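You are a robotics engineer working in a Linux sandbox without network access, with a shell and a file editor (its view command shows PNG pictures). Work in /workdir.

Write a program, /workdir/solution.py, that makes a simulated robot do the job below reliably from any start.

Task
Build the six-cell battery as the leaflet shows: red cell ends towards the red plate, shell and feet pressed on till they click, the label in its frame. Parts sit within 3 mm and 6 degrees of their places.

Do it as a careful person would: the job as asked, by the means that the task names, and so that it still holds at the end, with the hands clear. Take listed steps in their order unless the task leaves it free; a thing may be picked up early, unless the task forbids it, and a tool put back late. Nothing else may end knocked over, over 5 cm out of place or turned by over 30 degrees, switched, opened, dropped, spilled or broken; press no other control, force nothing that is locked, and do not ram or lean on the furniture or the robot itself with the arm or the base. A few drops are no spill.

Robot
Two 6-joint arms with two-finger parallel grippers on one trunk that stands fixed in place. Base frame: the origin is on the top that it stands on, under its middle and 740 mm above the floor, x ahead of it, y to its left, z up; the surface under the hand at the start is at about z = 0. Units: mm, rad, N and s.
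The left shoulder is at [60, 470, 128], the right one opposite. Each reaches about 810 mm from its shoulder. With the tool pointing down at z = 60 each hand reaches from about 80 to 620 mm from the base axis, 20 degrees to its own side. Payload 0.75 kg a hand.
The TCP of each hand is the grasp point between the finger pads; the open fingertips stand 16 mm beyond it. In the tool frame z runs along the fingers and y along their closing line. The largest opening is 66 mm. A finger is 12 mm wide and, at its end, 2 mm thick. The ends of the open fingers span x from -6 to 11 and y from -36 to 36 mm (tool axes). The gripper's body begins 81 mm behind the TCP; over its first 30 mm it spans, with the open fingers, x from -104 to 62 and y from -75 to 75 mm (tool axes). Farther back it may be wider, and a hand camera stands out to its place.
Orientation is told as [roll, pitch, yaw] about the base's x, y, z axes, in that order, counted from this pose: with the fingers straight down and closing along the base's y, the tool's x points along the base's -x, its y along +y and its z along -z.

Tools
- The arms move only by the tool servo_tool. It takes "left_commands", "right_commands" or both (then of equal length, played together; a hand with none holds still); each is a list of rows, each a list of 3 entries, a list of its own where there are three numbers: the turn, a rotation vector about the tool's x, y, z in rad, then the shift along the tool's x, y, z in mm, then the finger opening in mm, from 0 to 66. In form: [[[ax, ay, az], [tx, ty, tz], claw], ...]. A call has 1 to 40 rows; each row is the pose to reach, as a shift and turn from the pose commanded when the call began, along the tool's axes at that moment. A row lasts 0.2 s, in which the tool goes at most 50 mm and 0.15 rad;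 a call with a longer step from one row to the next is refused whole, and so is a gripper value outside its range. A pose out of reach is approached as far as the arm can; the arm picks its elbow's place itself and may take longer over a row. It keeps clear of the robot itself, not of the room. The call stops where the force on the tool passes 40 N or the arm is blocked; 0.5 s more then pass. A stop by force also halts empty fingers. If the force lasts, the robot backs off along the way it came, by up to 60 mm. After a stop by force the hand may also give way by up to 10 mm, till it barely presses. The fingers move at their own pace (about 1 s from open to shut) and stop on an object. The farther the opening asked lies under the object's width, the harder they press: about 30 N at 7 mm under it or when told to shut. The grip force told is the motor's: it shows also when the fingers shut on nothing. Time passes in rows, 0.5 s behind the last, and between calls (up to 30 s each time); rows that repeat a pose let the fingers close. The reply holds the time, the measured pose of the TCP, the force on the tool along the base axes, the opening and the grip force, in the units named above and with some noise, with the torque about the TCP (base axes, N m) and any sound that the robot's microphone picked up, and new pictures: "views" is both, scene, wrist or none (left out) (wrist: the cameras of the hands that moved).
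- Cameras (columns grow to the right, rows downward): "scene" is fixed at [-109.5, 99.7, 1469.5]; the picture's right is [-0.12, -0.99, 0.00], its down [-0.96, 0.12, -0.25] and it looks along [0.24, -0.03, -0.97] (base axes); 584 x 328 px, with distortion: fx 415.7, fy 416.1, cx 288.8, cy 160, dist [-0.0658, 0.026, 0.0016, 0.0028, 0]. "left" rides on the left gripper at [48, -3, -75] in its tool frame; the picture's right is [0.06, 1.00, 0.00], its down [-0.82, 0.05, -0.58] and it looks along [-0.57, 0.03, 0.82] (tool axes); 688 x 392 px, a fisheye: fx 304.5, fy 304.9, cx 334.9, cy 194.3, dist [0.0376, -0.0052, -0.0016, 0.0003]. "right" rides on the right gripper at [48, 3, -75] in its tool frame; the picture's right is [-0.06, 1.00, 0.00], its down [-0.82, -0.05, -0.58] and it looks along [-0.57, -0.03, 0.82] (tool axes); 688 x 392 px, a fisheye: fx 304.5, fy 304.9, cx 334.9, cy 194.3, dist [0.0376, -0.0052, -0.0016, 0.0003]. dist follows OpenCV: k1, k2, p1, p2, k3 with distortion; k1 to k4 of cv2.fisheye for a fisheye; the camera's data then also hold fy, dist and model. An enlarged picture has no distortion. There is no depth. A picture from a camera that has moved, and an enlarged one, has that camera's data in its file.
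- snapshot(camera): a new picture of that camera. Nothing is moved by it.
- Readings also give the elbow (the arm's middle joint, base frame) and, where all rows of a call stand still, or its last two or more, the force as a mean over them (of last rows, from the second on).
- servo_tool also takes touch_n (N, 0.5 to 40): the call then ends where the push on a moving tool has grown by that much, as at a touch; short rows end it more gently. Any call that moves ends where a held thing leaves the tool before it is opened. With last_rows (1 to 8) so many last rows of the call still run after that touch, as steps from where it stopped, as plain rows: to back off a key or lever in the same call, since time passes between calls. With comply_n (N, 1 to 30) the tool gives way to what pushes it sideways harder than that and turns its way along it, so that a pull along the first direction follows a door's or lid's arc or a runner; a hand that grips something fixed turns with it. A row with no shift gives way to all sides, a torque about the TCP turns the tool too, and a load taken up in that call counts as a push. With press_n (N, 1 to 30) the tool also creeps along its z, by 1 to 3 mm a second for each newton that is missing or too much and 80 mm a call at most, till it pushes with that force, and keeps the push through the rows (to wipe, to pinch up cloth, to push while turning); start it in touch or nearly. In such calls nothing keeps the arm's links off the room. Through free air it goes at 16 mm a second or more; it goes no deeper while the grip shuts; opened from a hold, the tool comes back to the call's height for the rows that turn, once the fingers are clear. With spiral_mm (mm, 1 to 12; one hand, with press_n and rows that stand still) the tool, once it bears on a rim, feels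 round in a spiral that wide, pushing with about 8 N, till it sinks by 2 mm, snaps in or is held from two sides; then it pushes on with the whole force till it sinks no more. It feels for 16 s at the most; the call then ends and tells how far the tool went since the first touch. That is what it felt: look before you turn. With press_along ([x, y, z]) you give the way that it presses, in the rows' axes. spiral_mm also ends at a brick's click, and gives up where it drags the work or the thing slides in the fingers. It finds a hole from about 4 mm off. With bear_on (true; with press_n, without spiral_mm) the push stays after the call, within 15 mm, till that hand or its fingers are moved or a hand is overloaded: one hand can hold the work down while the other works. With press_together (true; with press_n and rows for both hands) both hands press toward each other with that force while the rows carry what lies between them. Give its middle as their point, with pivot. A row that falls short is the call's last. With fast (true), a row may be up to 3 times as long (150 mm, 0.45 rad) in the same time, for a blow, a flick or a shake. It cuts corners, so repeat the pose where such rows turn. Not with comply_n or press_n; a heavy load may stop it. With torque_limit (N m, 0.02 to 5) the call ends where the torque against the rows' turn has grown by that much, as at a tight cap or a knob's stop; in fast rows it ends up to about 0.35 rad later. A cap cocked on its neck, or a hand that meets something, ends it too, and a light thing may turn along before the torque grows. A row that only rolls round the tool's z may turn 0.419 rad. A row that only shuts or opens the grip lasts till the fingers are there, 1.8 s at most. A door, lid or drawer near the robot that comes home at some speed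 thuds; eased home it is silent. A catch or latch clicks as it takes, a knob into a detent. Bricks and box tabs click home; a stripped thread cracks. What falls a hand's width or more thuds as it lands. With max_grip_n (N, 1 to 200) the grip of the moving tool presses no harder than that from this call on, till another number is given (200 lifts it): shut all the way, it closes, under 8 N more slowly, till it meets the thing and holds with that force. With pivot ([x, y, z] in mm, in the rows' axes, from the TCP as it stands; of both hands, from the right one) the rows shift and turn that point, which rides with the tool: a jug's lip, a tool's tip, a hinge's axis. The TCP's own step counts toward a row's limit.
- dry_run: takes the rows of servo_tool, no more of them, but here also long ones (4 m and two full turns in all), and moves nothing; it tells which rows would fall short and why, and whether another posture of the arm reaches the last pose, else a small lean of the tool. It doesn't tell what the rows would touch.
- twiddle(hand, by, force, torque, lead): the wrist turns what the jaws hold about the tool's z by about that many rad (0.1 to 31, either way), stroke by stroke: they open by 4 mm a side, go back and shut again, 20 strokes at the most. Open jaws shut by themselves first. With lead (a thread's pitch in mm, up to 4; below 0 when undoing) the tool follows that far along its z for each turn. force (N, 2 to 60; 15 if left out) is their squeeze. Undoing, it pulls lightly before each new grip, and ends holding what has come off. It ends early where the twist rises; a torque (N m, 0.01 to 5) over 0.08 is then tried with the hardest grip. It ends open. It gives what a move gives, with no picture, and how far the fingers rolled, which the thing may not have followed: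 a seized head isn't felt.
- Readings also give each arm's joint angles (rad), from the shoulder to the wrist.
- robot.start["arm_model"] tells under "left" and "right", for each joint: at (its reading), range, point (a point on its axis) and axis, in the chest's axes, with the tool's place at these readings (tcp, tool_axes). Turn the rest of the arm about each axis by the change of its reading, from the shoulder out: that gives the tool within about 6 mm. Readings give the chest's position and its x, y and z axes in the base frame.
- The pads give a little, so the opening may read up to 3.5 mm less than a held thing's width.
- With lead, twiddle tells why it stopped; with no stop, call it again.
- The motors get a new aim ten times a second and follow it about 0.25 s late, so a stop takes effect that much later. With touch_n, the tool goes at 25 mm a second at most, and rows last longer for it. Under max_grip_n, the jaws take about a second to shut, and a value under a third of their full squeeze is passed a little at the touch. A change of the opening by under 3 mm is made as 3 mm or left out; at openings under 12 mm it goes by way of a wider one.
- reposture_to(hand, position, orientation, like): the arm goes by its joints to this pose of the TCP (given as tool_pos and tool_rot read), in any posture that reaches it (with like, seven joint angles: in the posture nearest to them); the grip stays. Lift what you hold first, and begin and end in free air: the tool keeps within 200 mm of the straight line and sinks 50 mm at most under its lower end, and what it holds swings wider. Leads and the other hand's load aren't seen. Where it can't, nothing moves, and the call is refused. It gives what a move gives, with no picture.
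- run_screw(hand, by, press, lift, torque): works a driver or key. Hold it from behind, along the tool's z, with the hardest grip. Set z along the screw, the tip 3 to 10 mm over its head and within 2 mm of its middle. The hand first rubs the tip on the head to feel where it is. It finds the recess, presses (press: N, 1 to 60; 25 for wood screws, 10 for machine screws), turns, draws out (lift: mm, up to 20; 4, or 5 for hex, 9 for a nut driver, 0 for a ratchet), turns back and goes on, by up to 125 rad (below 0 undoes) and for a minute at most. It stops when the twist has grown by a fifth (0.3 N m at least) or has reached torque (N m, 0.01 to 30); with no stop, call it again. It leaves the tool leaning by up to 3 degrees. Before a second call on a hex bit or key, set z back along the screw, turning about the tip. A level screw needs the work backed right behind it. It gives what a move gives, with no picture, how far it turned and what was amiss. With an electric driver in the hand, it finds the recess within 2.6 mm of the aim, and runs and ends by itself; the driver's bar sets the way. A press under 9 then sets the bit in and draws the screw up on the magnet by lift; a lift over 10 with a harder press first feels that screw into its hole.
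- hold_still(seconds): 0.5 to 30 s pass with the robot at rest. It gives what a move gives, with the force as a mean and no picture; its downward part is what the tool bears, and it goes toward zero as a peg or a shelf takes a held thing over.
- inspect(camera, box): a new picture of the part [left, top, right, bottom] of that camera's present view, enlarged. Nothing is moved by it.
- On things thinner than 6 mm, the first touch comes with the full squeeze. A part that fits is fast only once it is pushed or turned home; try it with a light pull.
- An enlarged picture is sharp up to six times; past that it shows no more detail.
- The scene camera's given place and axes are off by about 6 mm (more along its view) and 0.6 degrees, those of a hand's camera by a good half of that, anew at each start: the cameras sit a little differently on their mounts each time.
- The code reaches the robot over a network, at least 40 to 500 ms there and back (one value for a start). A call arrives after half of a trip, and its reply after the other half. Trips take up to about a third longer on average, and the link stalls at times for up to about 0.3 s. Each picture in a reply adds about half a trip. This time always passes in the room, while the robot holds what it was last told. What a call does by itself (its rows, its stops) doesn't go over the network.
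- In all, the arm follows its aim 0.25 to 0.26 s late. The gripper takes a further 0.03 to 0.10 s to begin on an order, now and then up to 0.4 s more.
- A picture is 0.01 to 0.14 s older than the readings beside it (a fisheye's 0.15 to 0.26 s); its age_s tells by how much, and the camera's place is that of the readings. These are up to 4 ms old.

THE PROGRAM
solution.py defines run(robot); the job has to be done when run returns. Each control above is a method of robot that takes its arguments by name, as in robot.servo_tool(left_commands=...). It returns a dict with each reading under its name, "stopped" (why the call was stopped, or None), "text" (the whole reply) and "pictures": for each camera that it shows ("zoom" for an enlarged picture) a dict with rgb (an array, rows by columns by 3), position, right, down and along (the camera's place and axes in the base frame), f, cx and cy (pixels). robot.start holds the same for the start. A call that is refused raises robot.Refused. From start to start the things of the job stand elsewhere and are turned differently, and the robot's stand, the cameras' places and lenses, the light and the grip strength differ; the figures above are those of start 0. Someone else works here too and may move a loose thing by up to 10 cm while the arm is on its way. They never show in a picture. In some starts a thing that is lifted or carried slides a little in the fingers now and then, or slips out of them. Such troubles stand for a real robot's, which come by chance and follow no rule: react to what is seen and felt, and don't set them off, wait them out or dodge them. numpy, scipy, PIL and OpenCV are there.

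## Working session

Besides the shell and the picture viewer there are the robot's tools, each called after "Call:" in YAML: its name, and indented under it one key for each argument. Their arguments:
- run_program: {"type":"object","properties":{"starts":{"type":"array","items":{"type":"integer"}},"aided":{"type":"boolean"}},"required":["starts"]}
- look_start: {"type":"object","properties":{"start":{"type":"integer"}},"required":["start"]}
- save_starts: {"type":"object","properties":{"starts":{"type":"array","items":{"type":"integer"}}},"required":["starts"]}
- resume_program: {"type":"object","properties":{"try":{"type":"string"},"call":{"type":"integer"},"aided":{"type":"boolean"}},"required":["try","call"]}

Start 0 reads:
t: 0.0
left_tool_pos: [365.4, 204.2, 217.1]
left_tool_rot: [0.009, 0.009, 0.0]
left_contact_force: [-0.8, 0.6, -0.3]
left_torque: [-0.03, 0.01, -0.01]
left_gripper_width: 66.1
left_grasp_force: 0.1
left_joint angles: [0.717, 0.162, 0.0, 1.4, 0.0, 1.592, 0.716]
left_elbow: [141.0, 399.1, 414.0]
right_tool_pos: [338.3, -106.1, 215.9]
right_tool_rot: [-0.011, 0.007, 0.002]
right_contact_force: [-0.4, -0.4, -0.2]
right_torque: [0.02, 0.0, 0.02]
right_gripper_width: 66.1
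right_grasp_force: 0.1
right_joint angles: [0.918, 0.361, 0.0, 1.115, 0.0, 1.677, 0.916]
right_elbow: [157.8, -341.2, 387.9]
chest position: [-0.2, 0.1, 128.1]
chest axes: [[1.0, 0.0004, 0.0], [-0.0004, 1.0, 0.0], [0.0, 0.0, 1.0]]
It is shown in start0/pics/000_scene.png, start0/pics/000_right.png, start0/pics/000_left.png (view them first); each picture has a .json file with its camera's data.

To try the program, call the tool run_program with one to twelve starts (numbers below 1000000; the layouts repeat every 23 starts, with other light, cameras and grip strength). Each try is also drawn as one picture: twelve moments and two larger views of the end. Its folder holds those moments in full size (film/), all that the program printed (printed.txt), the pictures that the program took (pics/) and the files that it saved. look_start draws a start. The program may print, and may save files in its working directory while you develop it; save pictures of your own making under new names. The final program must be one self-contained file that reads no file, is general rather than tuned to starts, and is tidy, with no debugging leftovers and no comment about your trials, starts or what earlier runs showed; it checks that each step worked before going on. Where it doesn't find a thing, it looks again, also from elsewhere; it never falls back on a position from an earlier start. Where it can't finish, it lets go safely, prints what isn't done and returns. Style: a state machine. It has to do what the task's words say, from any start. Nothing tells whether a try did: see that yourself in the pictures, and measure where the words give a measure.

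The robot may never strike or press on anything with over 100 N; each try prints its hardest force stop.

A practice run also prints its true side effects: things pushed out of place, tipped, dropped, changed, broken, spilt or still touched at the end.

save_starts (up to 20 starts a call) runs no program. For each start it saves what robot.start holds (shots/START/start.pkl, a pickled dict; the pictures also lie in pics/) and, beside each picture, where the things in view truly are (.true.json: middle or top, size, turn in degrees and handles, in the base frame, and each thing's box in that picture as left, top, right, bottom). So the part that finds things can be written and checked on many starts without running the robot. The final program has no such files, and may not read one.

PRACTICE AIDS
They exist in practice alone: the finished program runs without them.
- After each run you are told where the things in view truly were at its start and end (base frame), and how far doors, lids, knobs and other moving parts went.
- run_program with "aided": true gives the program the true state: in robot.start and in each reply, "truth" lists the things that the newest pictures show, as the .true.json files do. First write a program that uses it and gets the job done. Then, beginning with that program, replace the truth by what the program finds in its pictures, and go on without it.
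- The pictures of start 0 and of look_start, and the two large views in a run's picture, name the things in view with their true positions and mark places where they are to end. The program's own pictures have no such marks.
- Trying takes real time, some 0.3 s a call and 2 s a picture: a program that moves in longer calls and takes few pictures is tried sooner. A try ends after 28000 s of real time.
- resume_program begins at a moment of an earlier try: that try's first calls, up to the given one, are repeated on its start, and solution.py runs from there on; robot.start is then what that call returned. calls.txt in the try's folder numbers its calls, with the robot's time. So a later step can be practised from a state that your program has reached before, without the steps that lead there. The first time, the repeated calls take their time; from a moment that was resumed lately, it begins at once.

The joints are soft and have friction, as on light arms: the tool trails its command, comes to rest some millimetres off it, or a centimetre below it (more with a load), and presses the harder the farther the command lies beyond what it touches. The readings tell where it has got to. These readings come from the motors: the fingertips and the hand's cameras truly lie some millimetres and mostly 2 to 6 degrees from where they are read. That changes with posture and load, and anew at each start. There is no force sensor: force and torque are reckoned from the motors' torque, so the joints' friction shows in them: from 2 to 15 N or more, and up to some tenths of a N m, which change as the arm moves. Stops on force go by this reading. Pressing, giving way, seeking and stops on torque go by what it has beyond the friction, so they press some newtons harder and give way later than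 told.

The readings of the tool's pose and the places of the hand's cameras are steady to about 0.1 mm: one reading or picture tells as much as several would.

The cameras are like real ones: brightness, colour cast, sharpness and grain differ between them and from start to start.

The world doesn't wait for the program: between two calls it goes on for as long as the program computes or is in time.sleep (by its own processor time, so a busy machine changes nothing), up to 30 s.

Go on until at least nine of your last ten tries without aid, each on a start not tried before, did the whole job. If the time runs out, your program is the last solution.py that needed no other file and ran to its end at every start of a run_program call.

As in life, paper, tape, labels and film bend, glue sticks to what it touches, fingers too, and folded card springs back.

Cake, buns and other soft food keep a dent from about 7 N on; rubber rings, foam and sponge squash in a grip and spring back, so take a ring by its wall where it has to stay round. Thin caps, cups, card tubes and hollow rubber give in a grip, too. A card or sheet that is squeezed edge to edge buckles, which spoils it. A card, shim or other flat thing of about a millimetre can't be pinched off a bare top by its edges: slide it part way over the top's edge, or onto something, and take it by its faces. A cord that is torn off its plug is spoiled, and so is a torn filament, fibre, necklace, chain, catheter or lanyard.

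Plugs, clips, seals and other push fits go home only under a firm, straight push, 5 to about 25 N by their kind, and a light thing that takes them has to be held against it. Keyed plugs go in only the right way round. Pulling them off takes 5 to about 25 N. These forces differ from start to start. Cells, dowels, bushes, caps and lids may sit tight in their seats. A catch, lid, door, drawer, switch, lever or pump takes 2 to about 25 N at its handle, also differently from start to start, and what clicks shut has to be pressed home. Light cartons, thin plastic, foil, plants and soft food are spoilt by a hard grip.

```bash
cd /workdir; ls -laR . | head -50; cat start0/pics/*.json; nproc; free -g; python3 -c "import sys, numpy, scipy, cv2, PIL; print(sys.version, numpy.__version__, scipy.__version__, cv2.__version__, PIL.__version__)"
```

```text
.:
total 16
drwxr-xr-x  4 agent agent 4096 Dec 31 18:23 .
drwxr-xr-x 22 root  root  4096 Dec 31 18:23 ..
drwxr-xr-x  2 agent agent 4096 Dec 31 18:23 pics
drwxr-xr-x  3 agent agent 4096 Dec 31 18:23 start0

./pics:
total 8
drwxr-xr-x 2 agent agent 4096 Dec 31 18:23 .
drwxr-xr-x 4 agent agent 4096 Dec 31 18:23 ..

./start0:
total 12
drwxr-xr-x 3 agent agent 4096 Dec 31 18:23 .
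drwxr-xr-x 4 agent agent 4096 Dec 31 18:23 ..
drwxr-xr-x 2 agent agent 4096 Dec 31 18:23 pics

./start0/pics:
total 988
drwxr-xr-x 2 agent agent   4096 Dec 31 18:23 .
drwxr-xr-x 3 agent agent   4096 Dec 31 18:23 ..
-rw-r--r-- 1 agent agent    272 Jan  1  1970 000_left.json
-rw-r--r-- 1 agent agent 411619 Jan  1  1970 000_left.png
-rw-r--r-- 1 agent agent    273 Jan  1  1970 000_right.json
-rw-r--r-- 1 agent agent 319297 Jan  1  1970 000_right.png
-rw-r--r-- 1 agent agent    274 Jan  1  1970 000_scene.json
-rw-r--r-- 1 agent agent 254610 Jan  1  1970 000_scene.png
{"position": [318.6, 199.9, 292.3], "right": [-0.0595, 0.9982, 0.0076], "down": [0.8215, 0.0446, 0.5684], "along": [0.5671, 0.0401, -0.8228], "f": 304.5, "cx": 334.9, "cy": 194.3, "fy": 304.9, "dist": [0.0376, -0.0052, -0.0016, 0.0003], "model": "fisheye", "age_s": 0.158}{"position": [291.9, -101.8, 291.0], "right": [0.0587, 0.9982, -0.0128], "down": [0.8204, -0.041, 0.5703], "along": [0.5687, -0.044, -0.8213], "f": 304.5, "cx": 334.9, "cy": 194.3, "fy": 304.9, "dist": [0.0376, -0.0052, -0.0016, 0.0003], "model": "fisheye", "age_s": 0.241}{"position": [-109.5, 99.7, 1469.5], "right": [-0.1214, -0.9926, 0.0], "down": [-0.9622, 0.1177, -0.2454], "along": [0.2436, -0.0298, -0.9694], "f": 415.7, "cx": 288.8, "cy": 160.0, "fy": 416.1, "dist": [-0.0658, 0.026, 0.0016, 0.0028, 0], "model": "radial", "age_s": 0.031}2
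               total        used        free      shared  buff/cache   available
Mem:               3           0           3           0           0           3
Swap:              0           0           0
3.13.15 (main, Aug  5 2026, 12:25:43) [GCC 15.3.0] 2.3.5 1.16.1 4.12.0 12.3.0
```

View /workdir/start0/pics/000_scene.png

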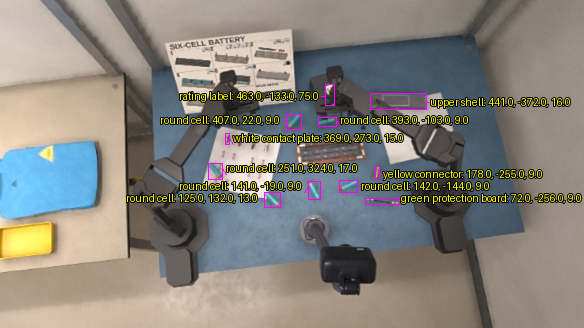

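View /workdir/start0/pics/000_right.png

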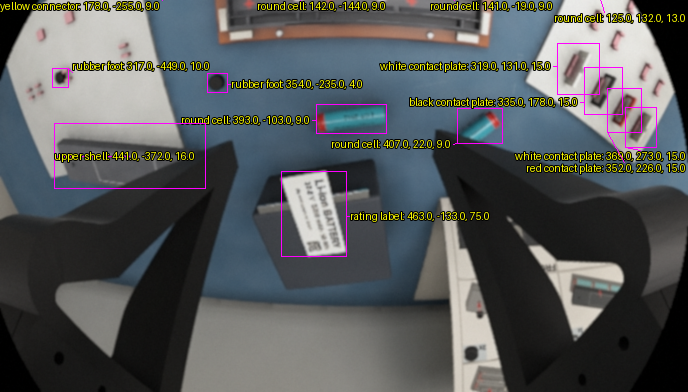

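View /workdir/start0/pics/000_left.png

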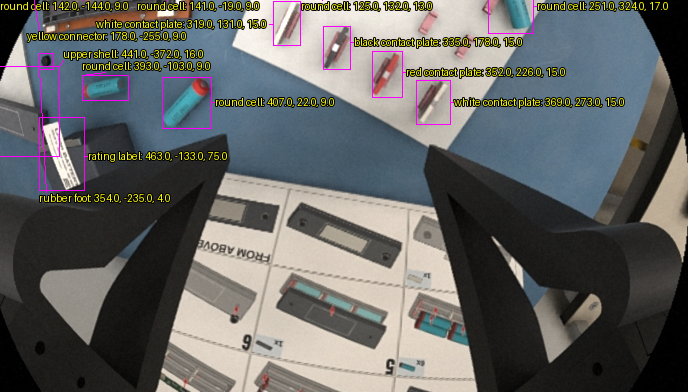

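Call:
save_starts:
  starts: [0,1,2,3,4,5,6,7,8,9,10,11]

```text
shots/0: start.pkl, pics/000_scene.true.json, pics/000_right.true.json, pics/000_left.true.json
shots/1: start.pkl, pics/000_scene.true.json, pics/000_right.true.json, pics/000_left.true.json
shots/2: start.pkl, pics/000_scene.true.json, pics/000_right.true.json, pics/000_left.true.json
shots/3: start.pkl, pics/000_scene.true.json, pics/000_right.true.json, pics/000_left.true.json
shots/4: start.pkl, pics/000_scene.true.json, pics/000_right.true.json, pics/000_left.true.json
shots/5: start.pkl, pics/000_scene.true.json, pics/000_right.true.json, pics/000_left.true.json
shots/6: start.pkl, pics/000_scene.true.json, pics/000_right.true.json, pics/000_left.true.json
shots/7: start.pkl, pics/000_scene.true.json, pics/000_right.true.json, pics/000_left.true.json
shots/8: start.pkl, pics/000_scene.true.json, pics/000_right.true.json, pics/000_left.true.json
shots/9: start.pkl, pics/000_scene.true.json, pics/000_right.true.json, pics/000_left.true.json
shots/10: start.pkl, pics/000_scene.true.json, pics/000_right.true.json, pics/000_left.true.json
shots/11: start.pkl, pics/000_scene.true.json, pics/000_right.true.json, pics/000_left.true.json
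```

```bash
cd /workdir; ls -R shots | head -30; cat shots/0/pics/*.true.json
```

```text
shots:
0
1
10
11
2
3
4
5
6
7
8
9

shots/0:
pics
start.pkl

shots/0/pics:
000_left.json
000_left.png
000_left.true.json
000_right.json
000_right.png
000_right.true.json
000_scene.json
000_scene.png
000_scene.true.json

shots/1:
{"time_s": 0.0, "things": [{"name": "round cell", "centre": [141.0, -19.0, 9.0], "size": [65.0, 18.0, 18.0], "yaw": 21.0, "tilt": 0, "foot_top_z": [0.0, 18.0], "box": [137, -147, 198, -96]}, {"name": "round cell", "centre": [407.0, 22.0, 9.0], "size": [65.0, 18.0, 18.0], "yaw": 133.0, "tilt": 0, "foot_top_z": [0.0, 18.0], "box": [162, 77, 211, 128]}, {"name": "round cell", "centre": [251.0, 324.0, 17.0], "size": [65.0, 18.0, 18.0], "yaw": -148.0, "tilt": 3, "foot_top_z": [6.0, 27.0], "box": [488, -49, 533, 33]}, {"name": "round cell", "centre": [125.0, 132.0, 13.0], "size": [65.0, 18.0, 18.0], "yaw": -140.0, "tilt": 6, "foot_top_z": [0.0, 25.0], "box": [301, -164, 343, -140]}, {"name": "round cell", "centre": [393.0, -103.0, 9.0], "size": [65.0, 18.0, 18.0], "yaw": -81.0, "tilt": 0, "foot_top_z": [0.0, 18.0], "box": [82, 75, 128, 100]}, {"name": "round cell", "centre": [142.0, -144.0, 9.0], "size": [65.0, 18.0, 18.0], "yaw": 109.0, "tilt": 0, "foot_top_z": [0.0, 18.0], "box": [54, -116, 110, -74]}, {"name": "black contact plate", "centre": [335.0, 178.0, 15.0], "size": [4.0, 41.0, 18.0], "yaw": -110.0, "tilt": 0, "foot_top_z": [6.0, 24.0], "box": [323, 26, 350, 69]}, {"name": "white contact plate", "centre": [369.0, 273.0, 15.0], "size": [4.0, 41.0, 18.0], "yaw": -110.0, "tilt": 0, "foot_top_z": [6.0, 24.0], "box": [416, 80, 450, 124]}, {"name": "white contact plate", "centre": [319.0, 131.0, 15.0], "size": [4.0, 41.0, 18.0], "yaw": -110.0, "tilt": 0, "foot_top_z":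 [6.0, 24.0], "box": [273, 1, 300, 45]}, {"name": "red contact plate", "centre": [352.0, 226.0, 15.0], "size": [4.0, 41.0, 18.0], "yaw": -110.0, "tilt": 0, "foot_top_z": [6.0, 24.0], "box": [372, 51, 402, 97]}, {"name": "green protection board", "centre": [72.0, -256.0, 9.0], "size": [120.0, 6.0, 18.0], "yaw": -105.0, "tilt": 0, "foot_top_z": [0.0, 18.0]}, {"name": "yellow connector", "centre": [178.0, -255.0, 9.0], "size": [40.0, 6.0, 18.0], "yaw": 159.0, "tilt": 0, "foot_top_z": [0.0, 18.0], "box": [27, -73, 52, -37]}, {"name": "rating label", "centre": [463.0, -133.0, 75.0], "size": [38.0, 90.0, 0.0], "yaw": -79.0, "tilt": 0, "foot_top_z": [74.0, 76.0], "box": [39, 117, 84, 190]}, {"name": "upper shell", "centre": [441.0, -372.0, 16.0], "size": [224.0, 58.0, 20.0], "yaw": 82.0, "tilt": 5, "foot_top_z": [0.0, 31.0], "box": [-22, 66, 59, 156]}, {"name": "rubber foot", "centre": [317.0, -449.0, 10.0], "size": [16.0, 16.0, 8.0], "yaw": 34.0, "tilt": 0, "foot_top_z": [6.0, 14.0]}, {"name": "rubber foot", "centre": [354.0, -235.0, 4.0], "size": [16.0, 16.0, 8.0], "yaw": 129.0, "tilt": 0, "foot_top_z": [0.0, 8.0], "box": [39, 53, 53, 69]}]}{"time_s": 0.0, "things": [{"name": "round cell", "centre": [141.0, -19.0, 9.0], "size": [65.0, 18.0, 18.0], "yaw": 21.0, "tilt": 0, "foot_top_z": [0.0, 18.0], "box": [430, -156, 478, -101]}, {"name": "round cell", "centre": [407.0, 22.0, 9.0], "size": [65.0, 18.0, 18.0], "yaw": 133.0, "tilt": 0, "foot_top_z": [0.0, 18.0], "box": [457, 108, 502, 143]}, {"name": "round cell", "centre": [251.0, 324.0, 17.0], "size": [65.0, 18.0, 18.0], "yaw": -148.0, "tilt": 3, "foot_top_z": [6.0, 27.0]}, {"name": "round cell", "centre": [125.0, 132.0, 13.0], "size": [65.0, 18.0, 18.0], "yaw": -140.0, "tilt": 6, "foot_top_z": [0.0, 25.0], "box": [582, -106,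 626, -62]}, {"name": "round cell", "centre": [393.0, -103.0, 9.0], "size": [65.0, 18.0, 18.0], "yaw": -81.0, "tilt": 0, "foot_top_z": [0.0, 18.0], "box": [316, 104, 386, 133]}, {"name": "round cell", "centre": [142.0, -144.0, 9.0], "size": [65.0, 18.0, 18.0], "yaw": 109.0, "tilt": 0, "foot_top_z": [0.0, 18.0], "box": [257, -164, 343, -122]}, {"name": "black contact plate", "centre": [335.0, 178.0, 15.0], "size": [4.0, 41.0, 18.0], "yaw": -110.0, "tilt": 0, "foot_top_z": [6.0, 24.0], "box": [584, 67, 622, 114]}, {"name": "white contact plate", "centre": [369.0, 273.0, 15.0], "size": [4.0, 41.0, 18.0], "yaw": -110.0, "tilt": 0, "foot_top_z": [6.0, 24.0], "box": [625, 107, 656, 147]}, {"name": "white contact plate", "centre": [319.0, 131.0, 15.0], "size": [4.0, 41.0, 18.0], "yaw": -110.0, "tilt": 0, "foot_top_z": [6.0, 24.0], "box": [557, 43, 599, 94]}, {"name": "red contact plate", "centre": [352.0, 226.0, 15.0], "size": [4.0, 41.0, 18.0], "yaw": -110.0, "tilt": 0, "foot_top_z": [6.0, 24.0], "box": [607, 88, 641, 132]}, {"name": "green protection board", "centre": [72.0, -256.0, 9.0], "size": [120.0, 6.0, 18.0], "yaw": -105.0, "tilt": 0, "foot_top_z": [0.0, 18.0]}, {"name": "yellow connector", "centre": [178.0, -255.0, 9.0], "size": [40.0, 6.0, 18.0], "yaw": 159.0, "tilt": 0, "foot_top_z": [0.0, 18.0], "box": [160, -118, 200, -64]}, {"name": "rating label", "centre": [463.0, -133.0, 75.0], "size": [38.0, 90.0, 0.0], "yaw": -79.0, "tilt": 0, "foot_top_z": [74.0, 76.0], "box": [281, 171, 346, 256]}, {"name": "upper shell", "centre": [441.0, -372.0, 16.0], "size": [224.0, 58.0, 20.0], "yaw": 82.0, "tilt": 5, "foot_top_z": [0.0, 31.0], "box": [54, 123, 205, 188]}, {"name": "rubber foot", "centre": [317.0, -449.0, 10.0], "size": [16.0, 16.0, 8.0], "yaw": 34.0, "tilt": 0, "foot_top_z":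 [6.0, 14.0], "box": [52, 68, 68, 87]}, {"name": "rubber foot", "centre": [354.0, -235.0, 4.0], "size": [16.0, 16.0, 8.0], "yaw": 129.0, "tilt": 0, "foot_top_z": [0.0, 8.0], "box": [207, 73, 227, 92]}]}{"time_s": 0.0, "things": [{"name": "round cell", "centre": [141.0, -19.0, 9.0], "size": [65.0, 18.0, 18.0], "yaw": 21.0, "tilt": 0, "foot_top_z": [0.0, 18.0], "box": [308, 181, 320, 199]}, {"name": "round cell", "centre": [407.0, 22.0, 9.0], "size": [65.0, 18.0, 18.0], "yaw": 133.0, "tilt": 0, "foot_top_z": [0.0, 18.0], "box": [286, 114, 301, 129]}, {"name": "round cell", "centre": [251.0, 324.0, 17.0], "size": [65.0, 18.0, 18.0], "yaw": -148.0, "tilt": 3, "foot_top_z": [6.0, 27.0], "box": [208, 163, 222, 179]}, {"name": "round cell", "centre": [125.0, 132.0, 13.0], "size": [65.0, 18.0, 18.0], "yaw": -140.0, "tilt": 6, "foot_top_z": [0.0, 25.0], "box": [264, 192, 280, 207]}, {"name": "round cell", "centre": [393.0, -103.0, 9.0], "size": [65.0, 18.0, 18.0], "yaw": -81.0, "tilt": 0, "foot_top_z": [0.0, 18.0], "box": [318, 117, 336, 126]}, {"name": "round cell", "centre": [142.0, -144.0, 9.0], "size": [65.0, 18.0, 18.0], "yaw": 109.0, "tilt": 0, "foot_top_z": [0.0, 18.0], "box": [339, 180, 357, 192]}, {"name": "black contact plate", "centre": [335.0, 178.0, 15.0], "size": [4.0, 41.0, 18.0], "yaw": -110.0, "tilt": 0, "foot_top_z": [6.0, 24.0]}, {"name": "white contact plate", "centre": [369.0, 273.0, 15.0], "size": [4.0, 41.0, 18.0], "yaw": -110.0, "tilt": 0, "foot_top_z": [6.0, 24.0], "box": [225, 133, 229, 144]}, {"name": "white contact plate", "centre": [319.0, 131.0, 15.0], "size": [4.0, 41.0, 18.0], "yaw": -110.0, "tilt": 0, "foot_top_z": [6.0, 24.0]}, {"name": "red contact plate", "centre": [352.0, 226.0, 15.0], "size": [4.0, 41.0, 18.0], "yaw": -110.0, "tilt": 0, "foot_top_z":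 [6.0, 24.0]}, {"name": "green protection board", "centre": [72.0, -256.0, 9.0], "size": [120.0, 6.0, 18.0], "yaw": -105.0, "tilt": 0, "foot_top_z": [0.0, 18.0], "box": [365, 198, 399, 204]}, {"name": "yellow connector", "centre": [178.0, -255.0, 9.0], "size": [40.0, 6.0, 18.0], "yaw": 159.0, "tilt": 0, "foot_top_z": [0.0, 18.0], "box": [375, 166, 379, 178]}, {"name": "rating label", "centre": [463.0, -133.0, 75.0], "size": [38.0, 90.0, 0.0], "yaw": -79.0, "tilt": 0, "foot_top_z": [74.0, 76.0], "box": [325, 84, 334, 105]}, {"name": "upper shell", "centre": [441.0, -372.0, 16.0], "size": [224.0, 58.0, 20.0], "yaw": 82.0, "tilt": 5, "foot_top_z": [0.0, 31.0], "box": [370, 93, 426, 109]}, {"name": "rubber foot", "centre": [317.0, -449.0, 10.0], "size": [16.0, 16.0, 8.0], "yaw": 34.0, "tilt": 0, "foot_top_z": [6.0, 14.0]}, {"name": "rubber foot", "centre": [354.0, -235.0, 4.0], "size": [16.0, 16.0, 8.0], "yaw": 129.0, "tilt": 0, "foot_top_z": [0.0, 8.0]}]}
```

```bash
cd /workdir; python3 -c "
import pickle, numpy as np
d=pickle.load(open('shots/0/start.pkl','rb'))
def sh(x,ind=0):
    for k,v in x.items():
        if isinstance(v,dict):
            print(' '*ind,k); sh(v,ind+2)
        elif isinstance(v,np.ndarray): print(' '*ind,k,v.shape if v.size>20 else v)
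        else: print(' '*ind,k,repr(v)[:1500])
sh(d)
"
python3 -c "
from PIL import Image
ims=[Image.open(f'/workdir/shots/{i}/pics/000_scene.png') for i in range(6)]
W=Image.new('RGB',(584*2*2,328*3*2))
for i,im in enumerate(ims): W.paste(im.resize((1168,656),Image.LANCZOS),((i%2)*1168,(i//2)*656))
W.save('/workdir/pics/m.png')
"
```

```text
 stopped None
 text 't: 0.0\nleft_tool_pos: [365.4, 204.2, 217.1]\nleft_tool_rot: [0.009, 0.009, 0.0]\nleft_contact_force: [-0.8, 0.6, -0.3]\nleft_torque: [-0.03, 0.01, -0.01]\nleft_gripper_width: 66.1\nleft_grasp_force: 0.1\nleft_joint angles: [0.717, 0.162, 0.0, 1.4, 0.0, 1.592, 0.716]\nleft_elbow: [141.0, 399.1, 414.0]\nright_tool_pos: [338.3, -106.1, 215.9]\nright_tool_rot: [-0.011, 0.007, 0.002]\nright_contact_force: [-0.4, -0.4, -0.2]\nright_torque: [0.02, 0.0, 0.02]\nright_gripper_width: 66.1\nright_grasp_force: 0.1\nright_joint angles: [0.918, 0.361, 0.0, 1.115, 0.0, 1.677, 0.916]\nright_elbow: [157.8, -341.2, 387.9]\nchest position: [-0.2, 0.1, 128.1]\nchest axes: [[1.0, 0.0004, 0.0], [-0.0004, 1.0, 0.0], [0.0, 0.0, 1.0]]'
 t 0.0
 left_tool_pos [365.4, 204.2, 217.1]
 left_tool_rot [0.009, 0.009, 0.0]
 left_contact_force [-0.8, 0.6, -0.3]
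 left_torque [-0.03, 0.01, -0.01]
 left_gripper_width 66.1
 left_grasp_force 0.1
 left_joint angles [0.717, 0.162, 0.0, 1.4, 0.0, 1.592, 0.716]
 left_elbow [141.0, 399.1, 414.0]
 right_tool_pos [338.3, -106.1, 215.9]
 right_tool_rot [-0.011, 0.007, 0.002]
 right_contact_force [-0.4, -0.4, -0.2]
 right_torque [0.02, 0.0, 0.02]
 right_gripper_width 66.1
 right_grasp_force 0.1
 right_joint angles [0.918, 0.361, 0.0, 1.115, 0.0, 1.677, 0.916]
 right_elbow [157.8, -341.2, 387.9]
 chest position [-0.2, 0.1, 128.1]
 chest axes [[1.0, 0.0004, 0.0], [-0.0004, 1.0, 0.0], [0.0, 0.0, 1.0]]
 pictures
   scene
     position [-109.5   99.7 1469.5]
     right [-0.1214 -0.9926  0.    ]
     down [-0.9622  0.1177 -0.2454]
     along [ 0.2436 -0.0298 -0.9694]
     f 415.7
     cx 288.8
     cy 160.0
     fy 416.1
     dist [-0.0658  0.026   0.0016  0.0028  0.    ]
     model 'radial'
     age_s 0.031
     rgb (328, 584, 3)
   right
     position [ 291.9 -101.8  291. ]
     right [ 0.0587  0.9982 -0.0128]
     down [ 0.8204 -0.041   0.5703]
     along [ 0.5687 -0.044  -0.8213]
     f 304.5
     cx 334.9
     cy 194.3
     fy 304.9
     dist [ 0.0376 -0.0052 -0.0016  0.0003]
     model 'fisheye'
     age_s 0.241
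     rgb (392, 688, 3)
   left
     position [318.6 199.9 292.3]
     right [-0.0595  0.9982  0.0076]
     down [0.8215 0.0446 0.5684]
     along [ 0.5671  0.0401 -0.8228]
     f 304.5
     cx 334.9
     cy 194.3
     fy 304.9
     dist [ 0.0376 -0.0052 -0.0016  0.0003]
     model 'fisheye'
     age_s 0.158
     rgb (392, 688, 3)
 arm_model
   left
     at [0.71716, 0.16301, 0.0, 1.39975, -0.00052, 1.59139, 0.71576]
     range [[-3.05433, 3.05433], [-1.81514, 1.22173], [0.0, 0.0], [0.03491, 3.10669], [-3.05433, 3.05433], [-1.8326, 2.19911], [-3.05433, 3.05433]]
     point [[60.0, 470.0, -48.0], [60.0, 470.0, 0.0], [60.0, 470.0, 0.0], [141.0, 399.4, 286.4], [291.7, 267.9, 288.0], [367.1, 202.2, 288.8], [366.1, 203.1, 184.1]]
     axis [[0.0, 0.0, -1.0], [0.6572, 0.7537, 0.0], [0.0, 0.0, 0.0], [0.6572, 0.7537, 0.0], [-0.7537, 0.6572, -0.008], [0.6572, 0.7537, 0.0006], [0.0091, -0.0087, 0.9999]]
     slides [False, False, False, False, False, False, False]
     tcp [365.3, 203.9, 89.1]
     tool_axes [[-1.0, 0.0006, 0.0083], [0.0007, 1.0, 0.0087], [-0.0083, 0.0087, -0.9999]]
   right
     at [0.91822, 0.36163, 0.0, 1.11561, -0.0007, 1.67709, 0.91665]
     range [[-3.05433, 3.05433], [-1.81514, 1.22173], [0.0, 0.0], [0.03491, 3.10669], [-3.05433, 3.05433], [-1.8326, 2.19911], [-3.05433, 3.05433]]
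     point [[60.0, -470.0, -48.0], [60.0, -470.0, 0.0], [60.0, -470.0, 0.0], [158.3, -341.4, 259.6], [279.2, -183.2, 278.2], [339.7, -104.1, 287.6], [338.9, -105.2, 182.8]]
     axis [[0.0, 0.0, 1.0], [-0.7945, 0.6072, 0.0], [0.0, 0.0, 0.0], [-0.7945, 0.6072, 0.0], [0.6046, 0.7911, 0.0933], [-0.7945, 0.6073, -0.0006], [-0.0072, -0.0105, -0.9999]]
     slides [False, False, False, False, False, False, False]
     tcp [338.3, -106.2, 87.8]
     tool_axes [[-1.0, -0.0007, 0.0064], [-0.0008, 0.9999, -0.0105], [-0.0064, -0.0105, -0.9999]]
```

View /workdir/pics/m.png

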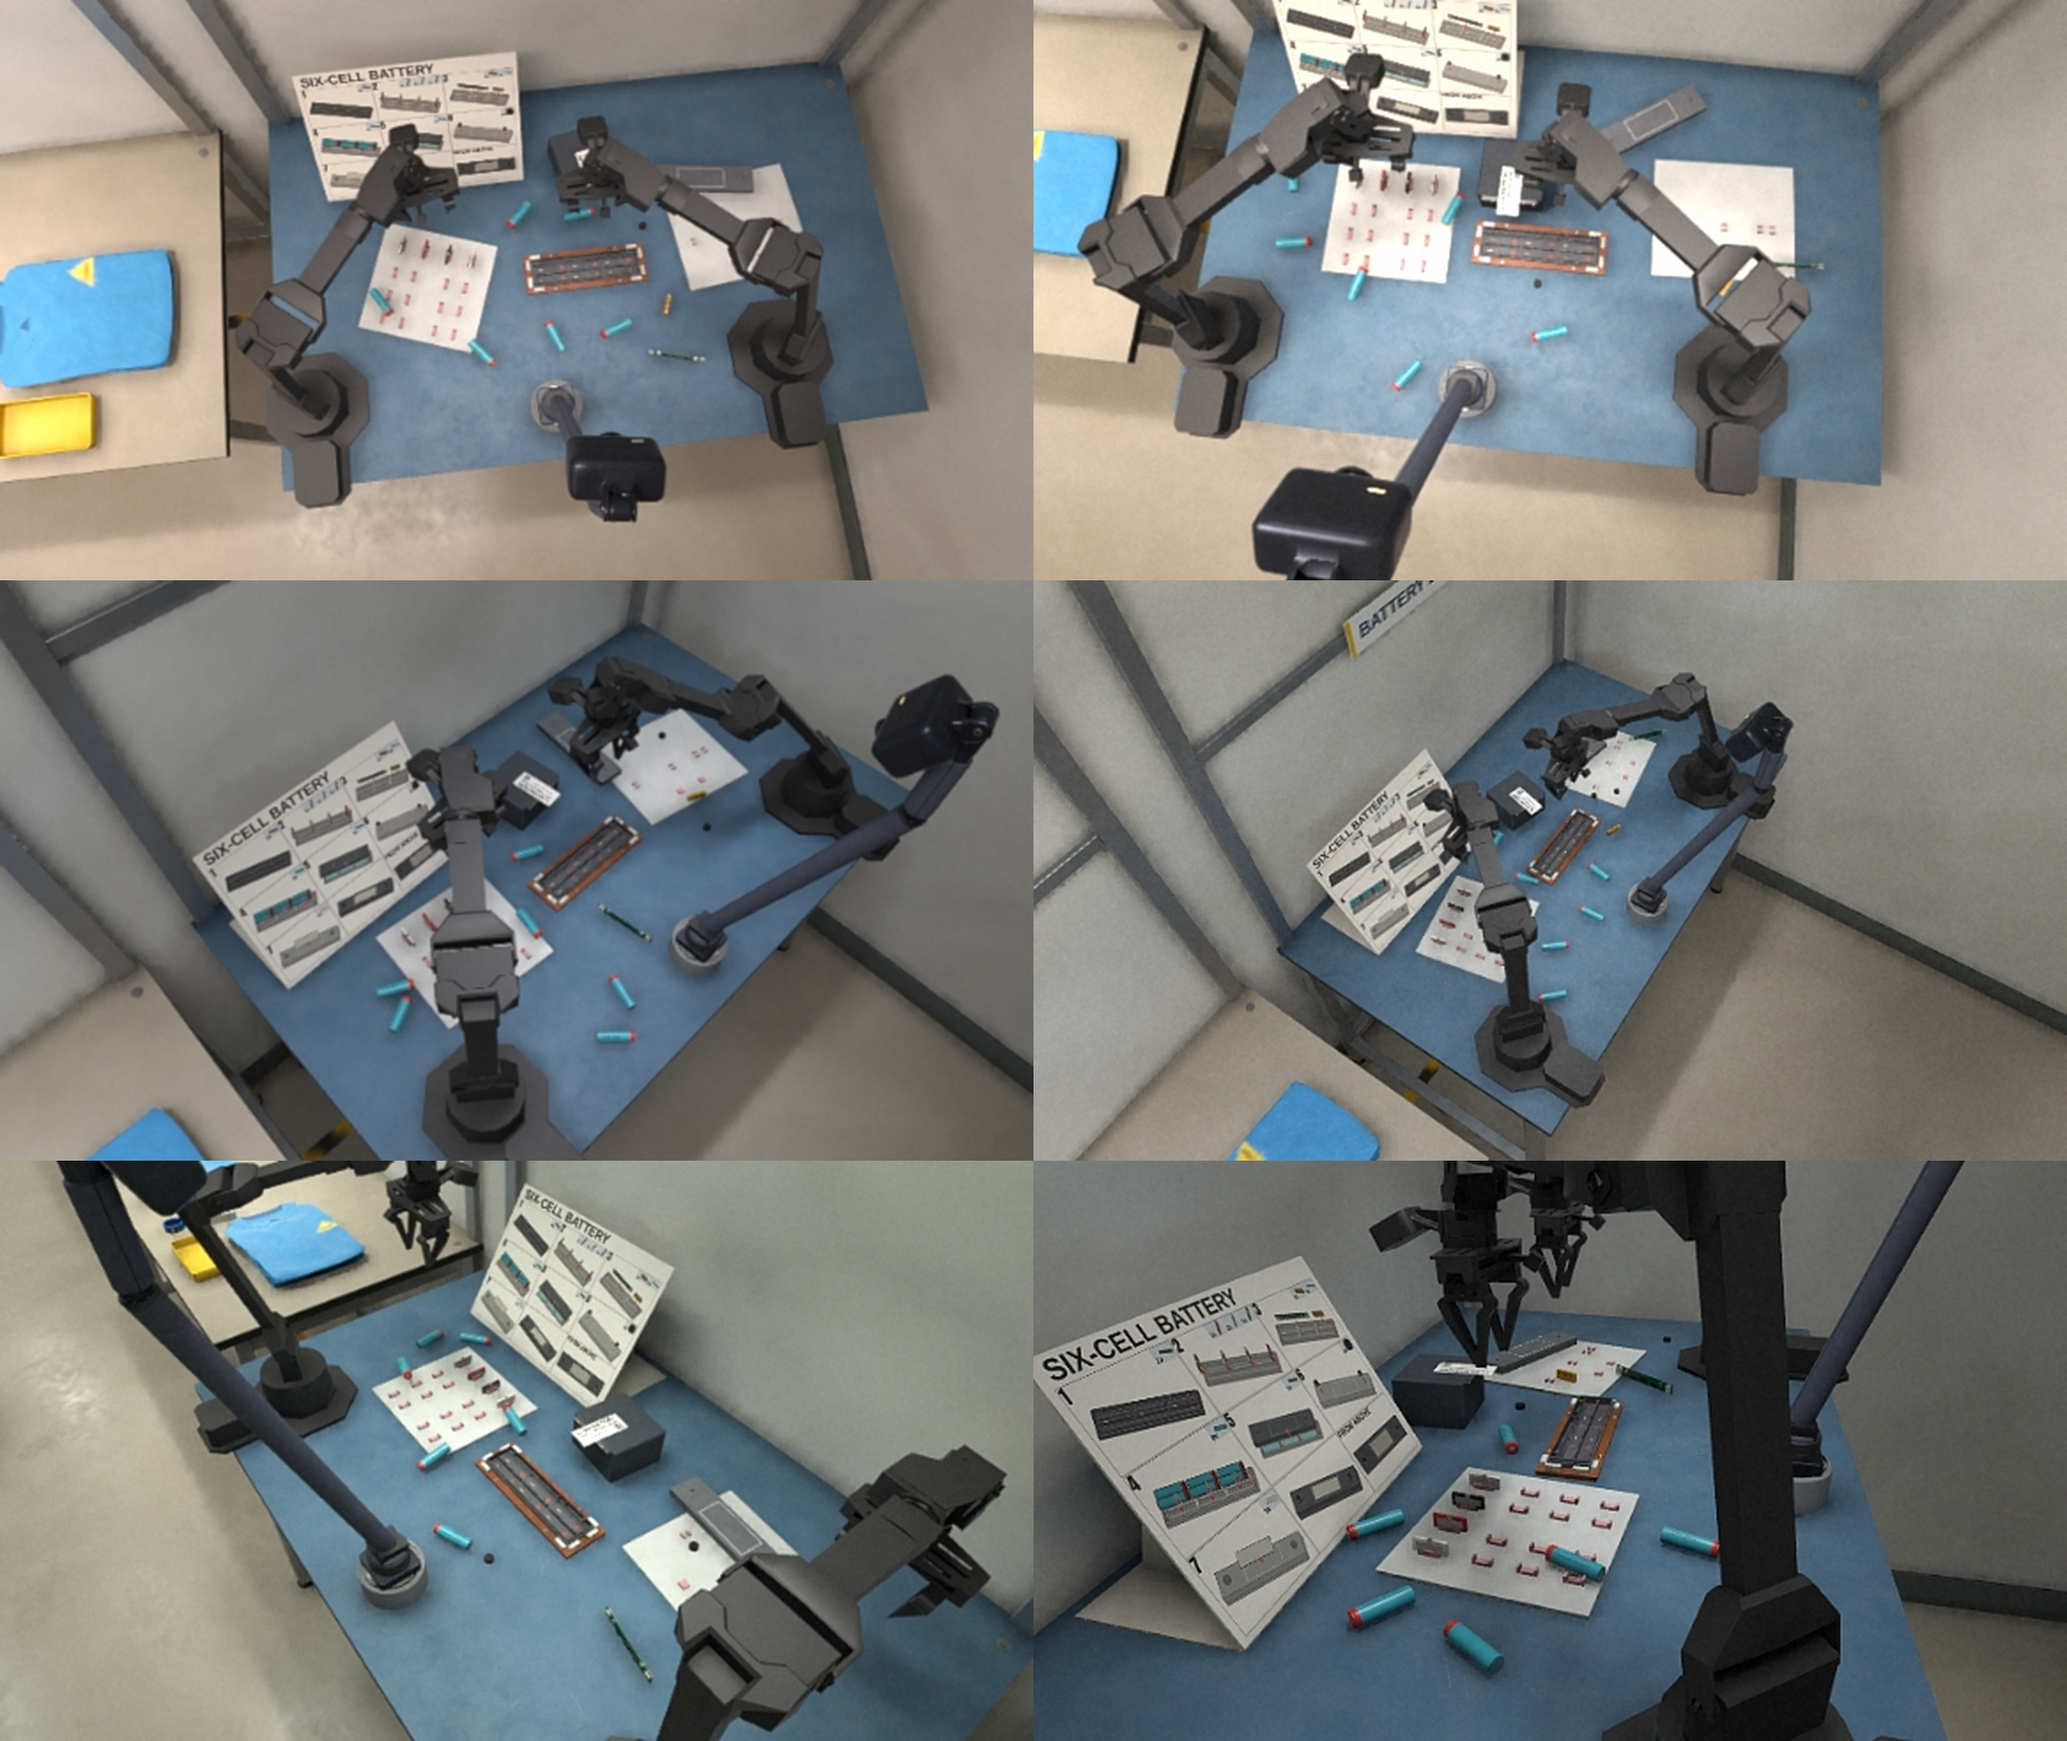

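```bash
cd /workdir; python3 -c "
from PIL import Image
ims=[Image.open(f'/workdir/shots/{i}/pics/000_scene.png') for i in range(6,12)]
W=Image.new('RGB',(584*2*2,328*3*2))
for i,im in enumerate(ims): W.paste(im.resize((1168,656),Image.LANCZOS),((i%2)*1168,(i//2)*656))
W.save('/workdir/pics/m.png')
"
```

```text
(no output)
```

View /workdir/pics/m.png

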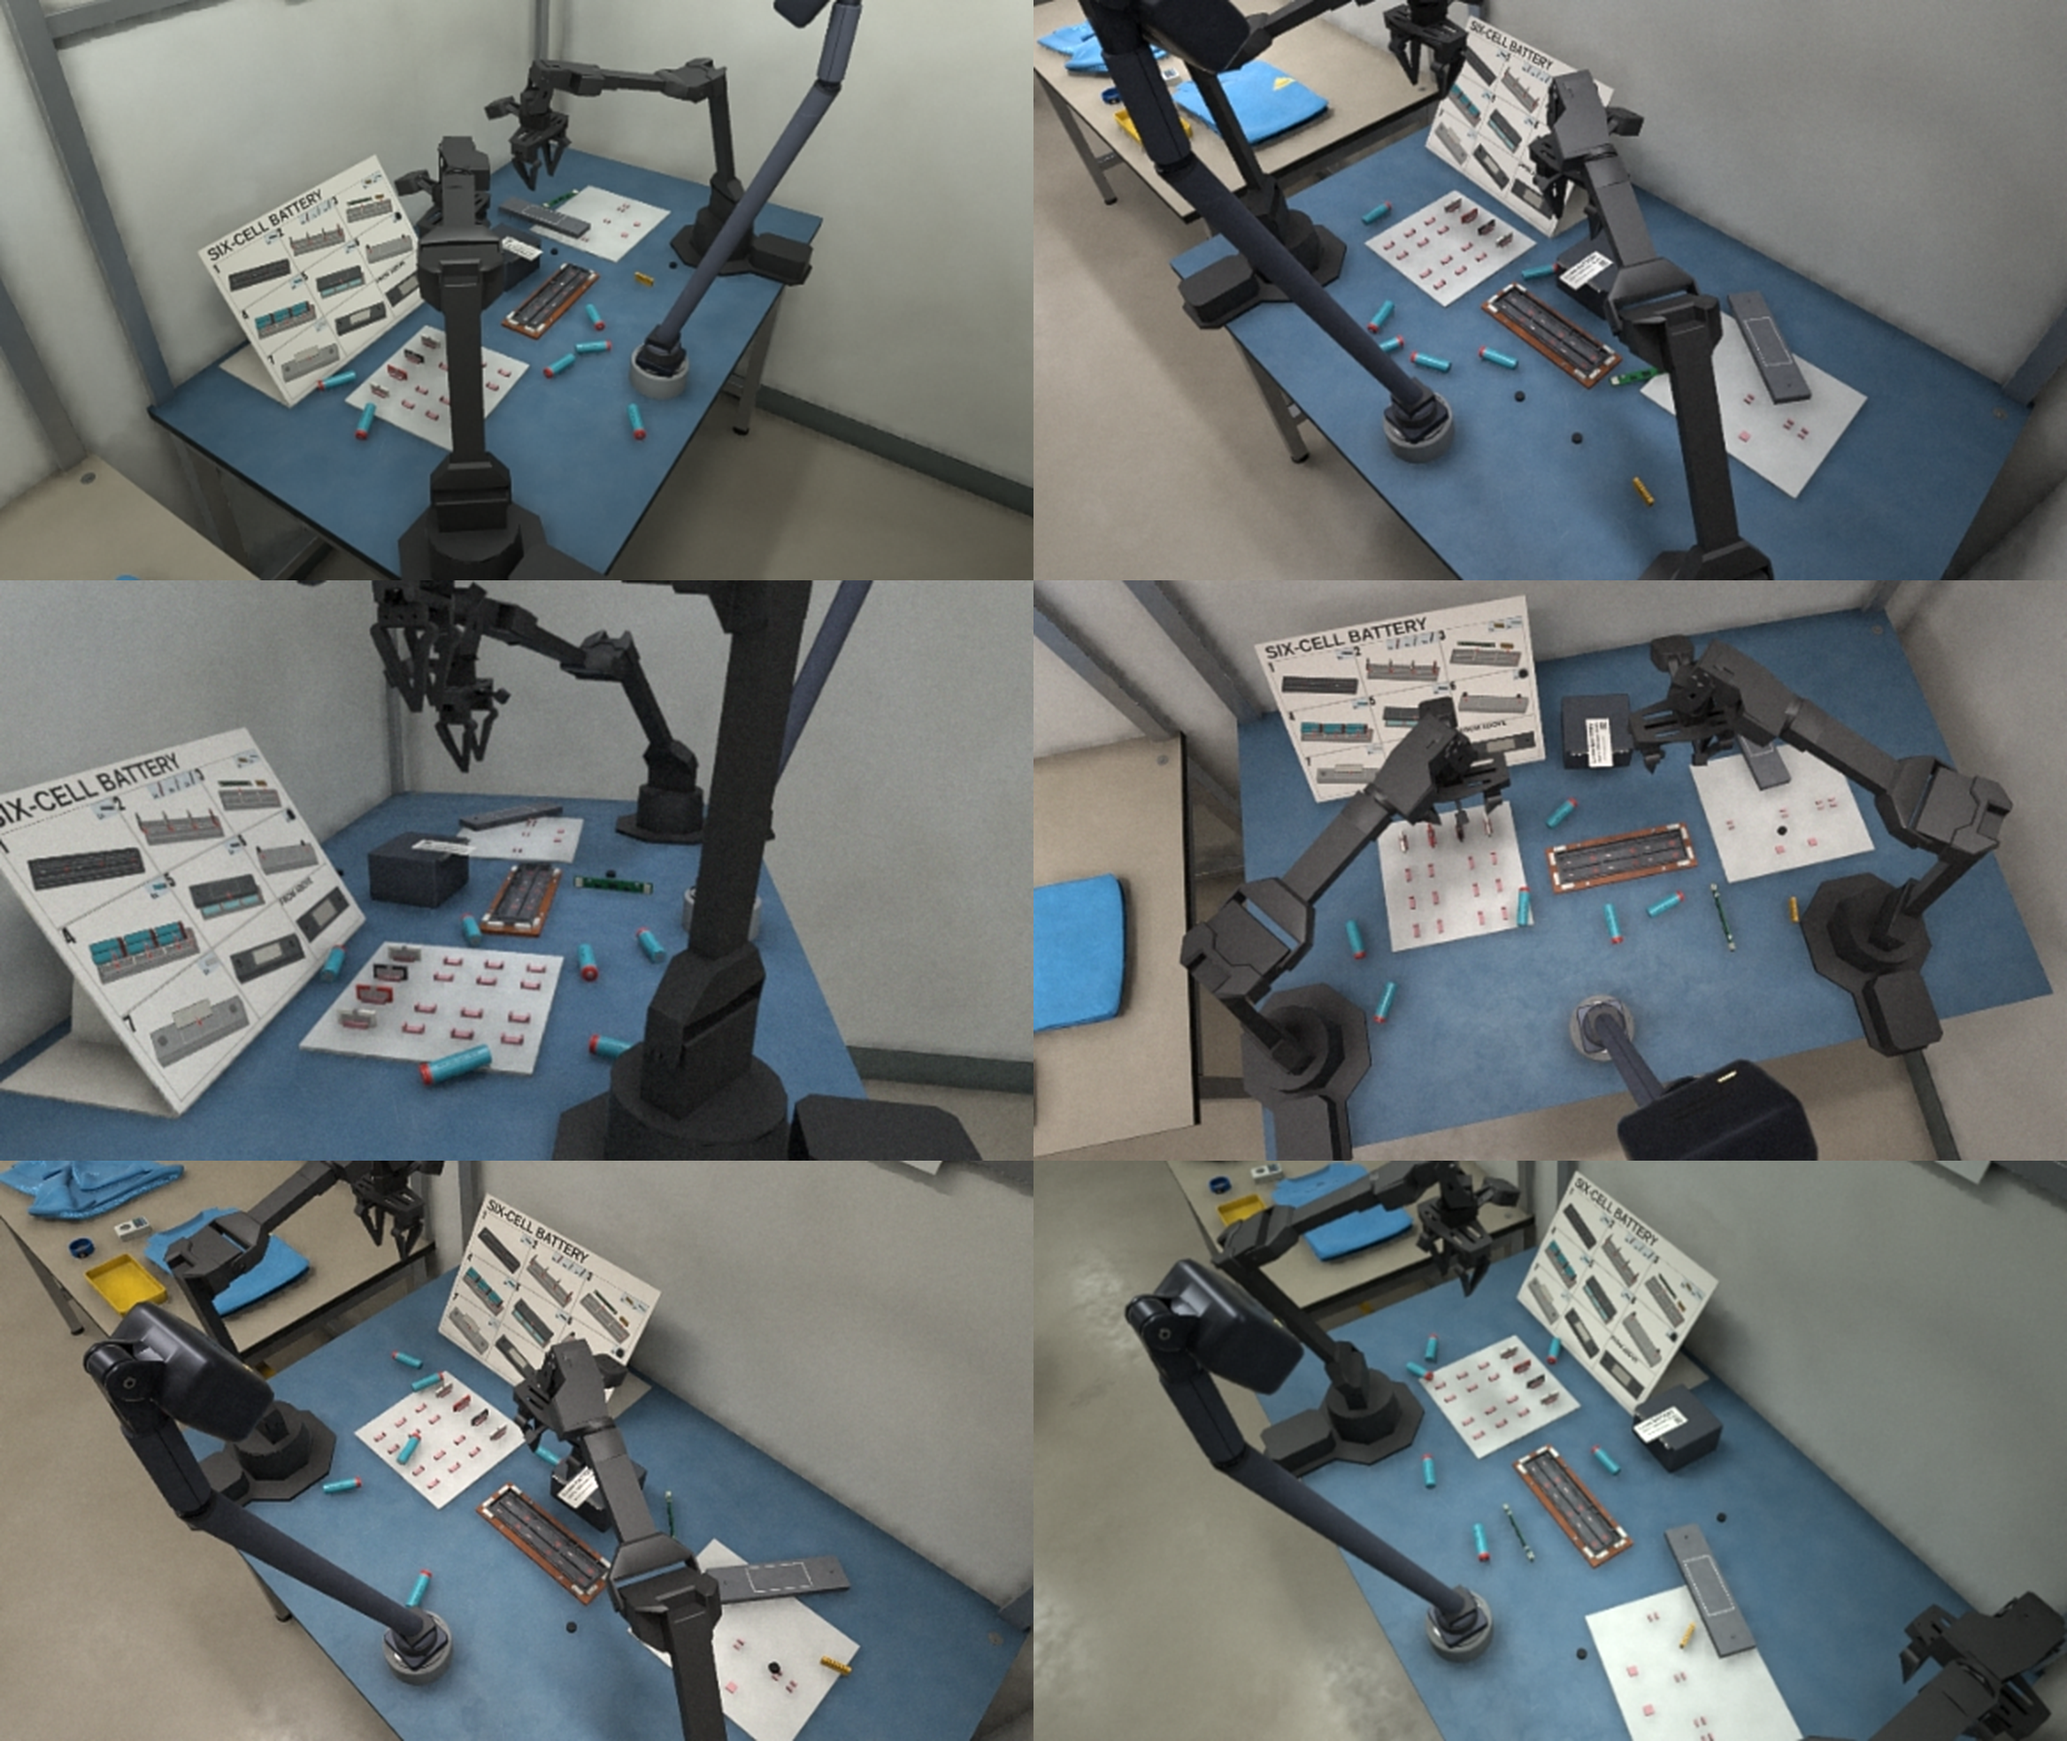

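Call:
look_start:
  start: 5

```text
t: 0.0
left_tool_pos: [326.5, 138.5, 216.7]
left_tool_rot: [0.011, 0.005, 0.0]
left_contact_force: [0.1, -0.5, -0.5]
left_torque: [0.01, -0.03, -0.02]
left_gripper_width: 66.1
left_grasp_force: 0.0
left_joint angles: [0.895, 0.234, 0.0, 1.302, -0.002, 1.618, 0.895]
left_elbow: [139.9, 370.1, 406.1]
right_tool_pos: [323.2, -144.6, 217.3]
right_tool_rot: [-0.008, 0.005, 0.002]
right_contact_force: [-1.2, -0.9, -0.3]
right_torque: [0.0, 0.0, -0.02]
right_gripper_width: 66.1
right_grasp_force: 0.1
right_joint angles: [0.892, 0.209, 0.0, 1.335, 0.0, 1.607, 0.888]
right_elbow: [136.0, -376.2, 408.9]
chest position: [0.0, 0.1, 128.1]
chest axes: [[1.0, 0.0, 0.0], [0.0, 1.0, 0.0], [0.0, 0.0, 1.0]]
pictures: runs/002_start5/pics/000_scene.png, runs/002_start5/pics/000_right.png, runs/002_start5/pics/000_left.png
```

Call:
save_starts:
  starts: [12,13,14,15,16,17,18,19,20,21,22,23,24,25]

```text
shots/12: start.pkl, pics/000_scene.true.json, pics/000_right.true.json, pics/000_left.true.json
shots/13: start.pkl, pics/000_scene.true.json, pics/000_right.true.json, pics/000_left.true.json
shots/14: start.pkl, pics/000_scene.true.json, pics/000_right.true.json, pics/000_left.true.json
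shots/15: start.pkl, pics/000_scene.true.json, pics/000_right.true.json, pics/000_left.true.json
shots/16: start.pkl, pics/000_scene.true.json, pics/000_right.true.json, pics/000_left.true.json
shots/17: start.pkl, pics/000_scene.true.json, pics/000_right.true.json, pics/000_left.true.json
shots/18: start.pkl, pics/000_scene.true.json, pics/000_right.true.json, pics/000_left.true.json
shots/19: start.pkl, pics/000_scene.true.json, pics/000_right.true.json, pics/000_left.true.json
shots/20: start.pkl, pics/000_scene.true.json, pics/000_right.true.json, pics/000_left.true.json
shots/21: start.pkl, pics/000_scene.true.json, pics/000_right.true.json, pics/000_left.true.json
shots/22: start.pkl, pics/000_scene.true.json, pics/000_right.true.json, pics/000_left.true.json
shots/23: start.pkl, pics/000_scene.true.json, pics/000_right.true.json, pics/000_left.true.json
shots/24: start.pkl, pics/000_scene.true.json, pics/000_right.true.json, pics/000_left.true.json
shots/25: start.pkl, pics/000_scene.true.json, pics/000_right.true.json, pics/000_left.true.json
```

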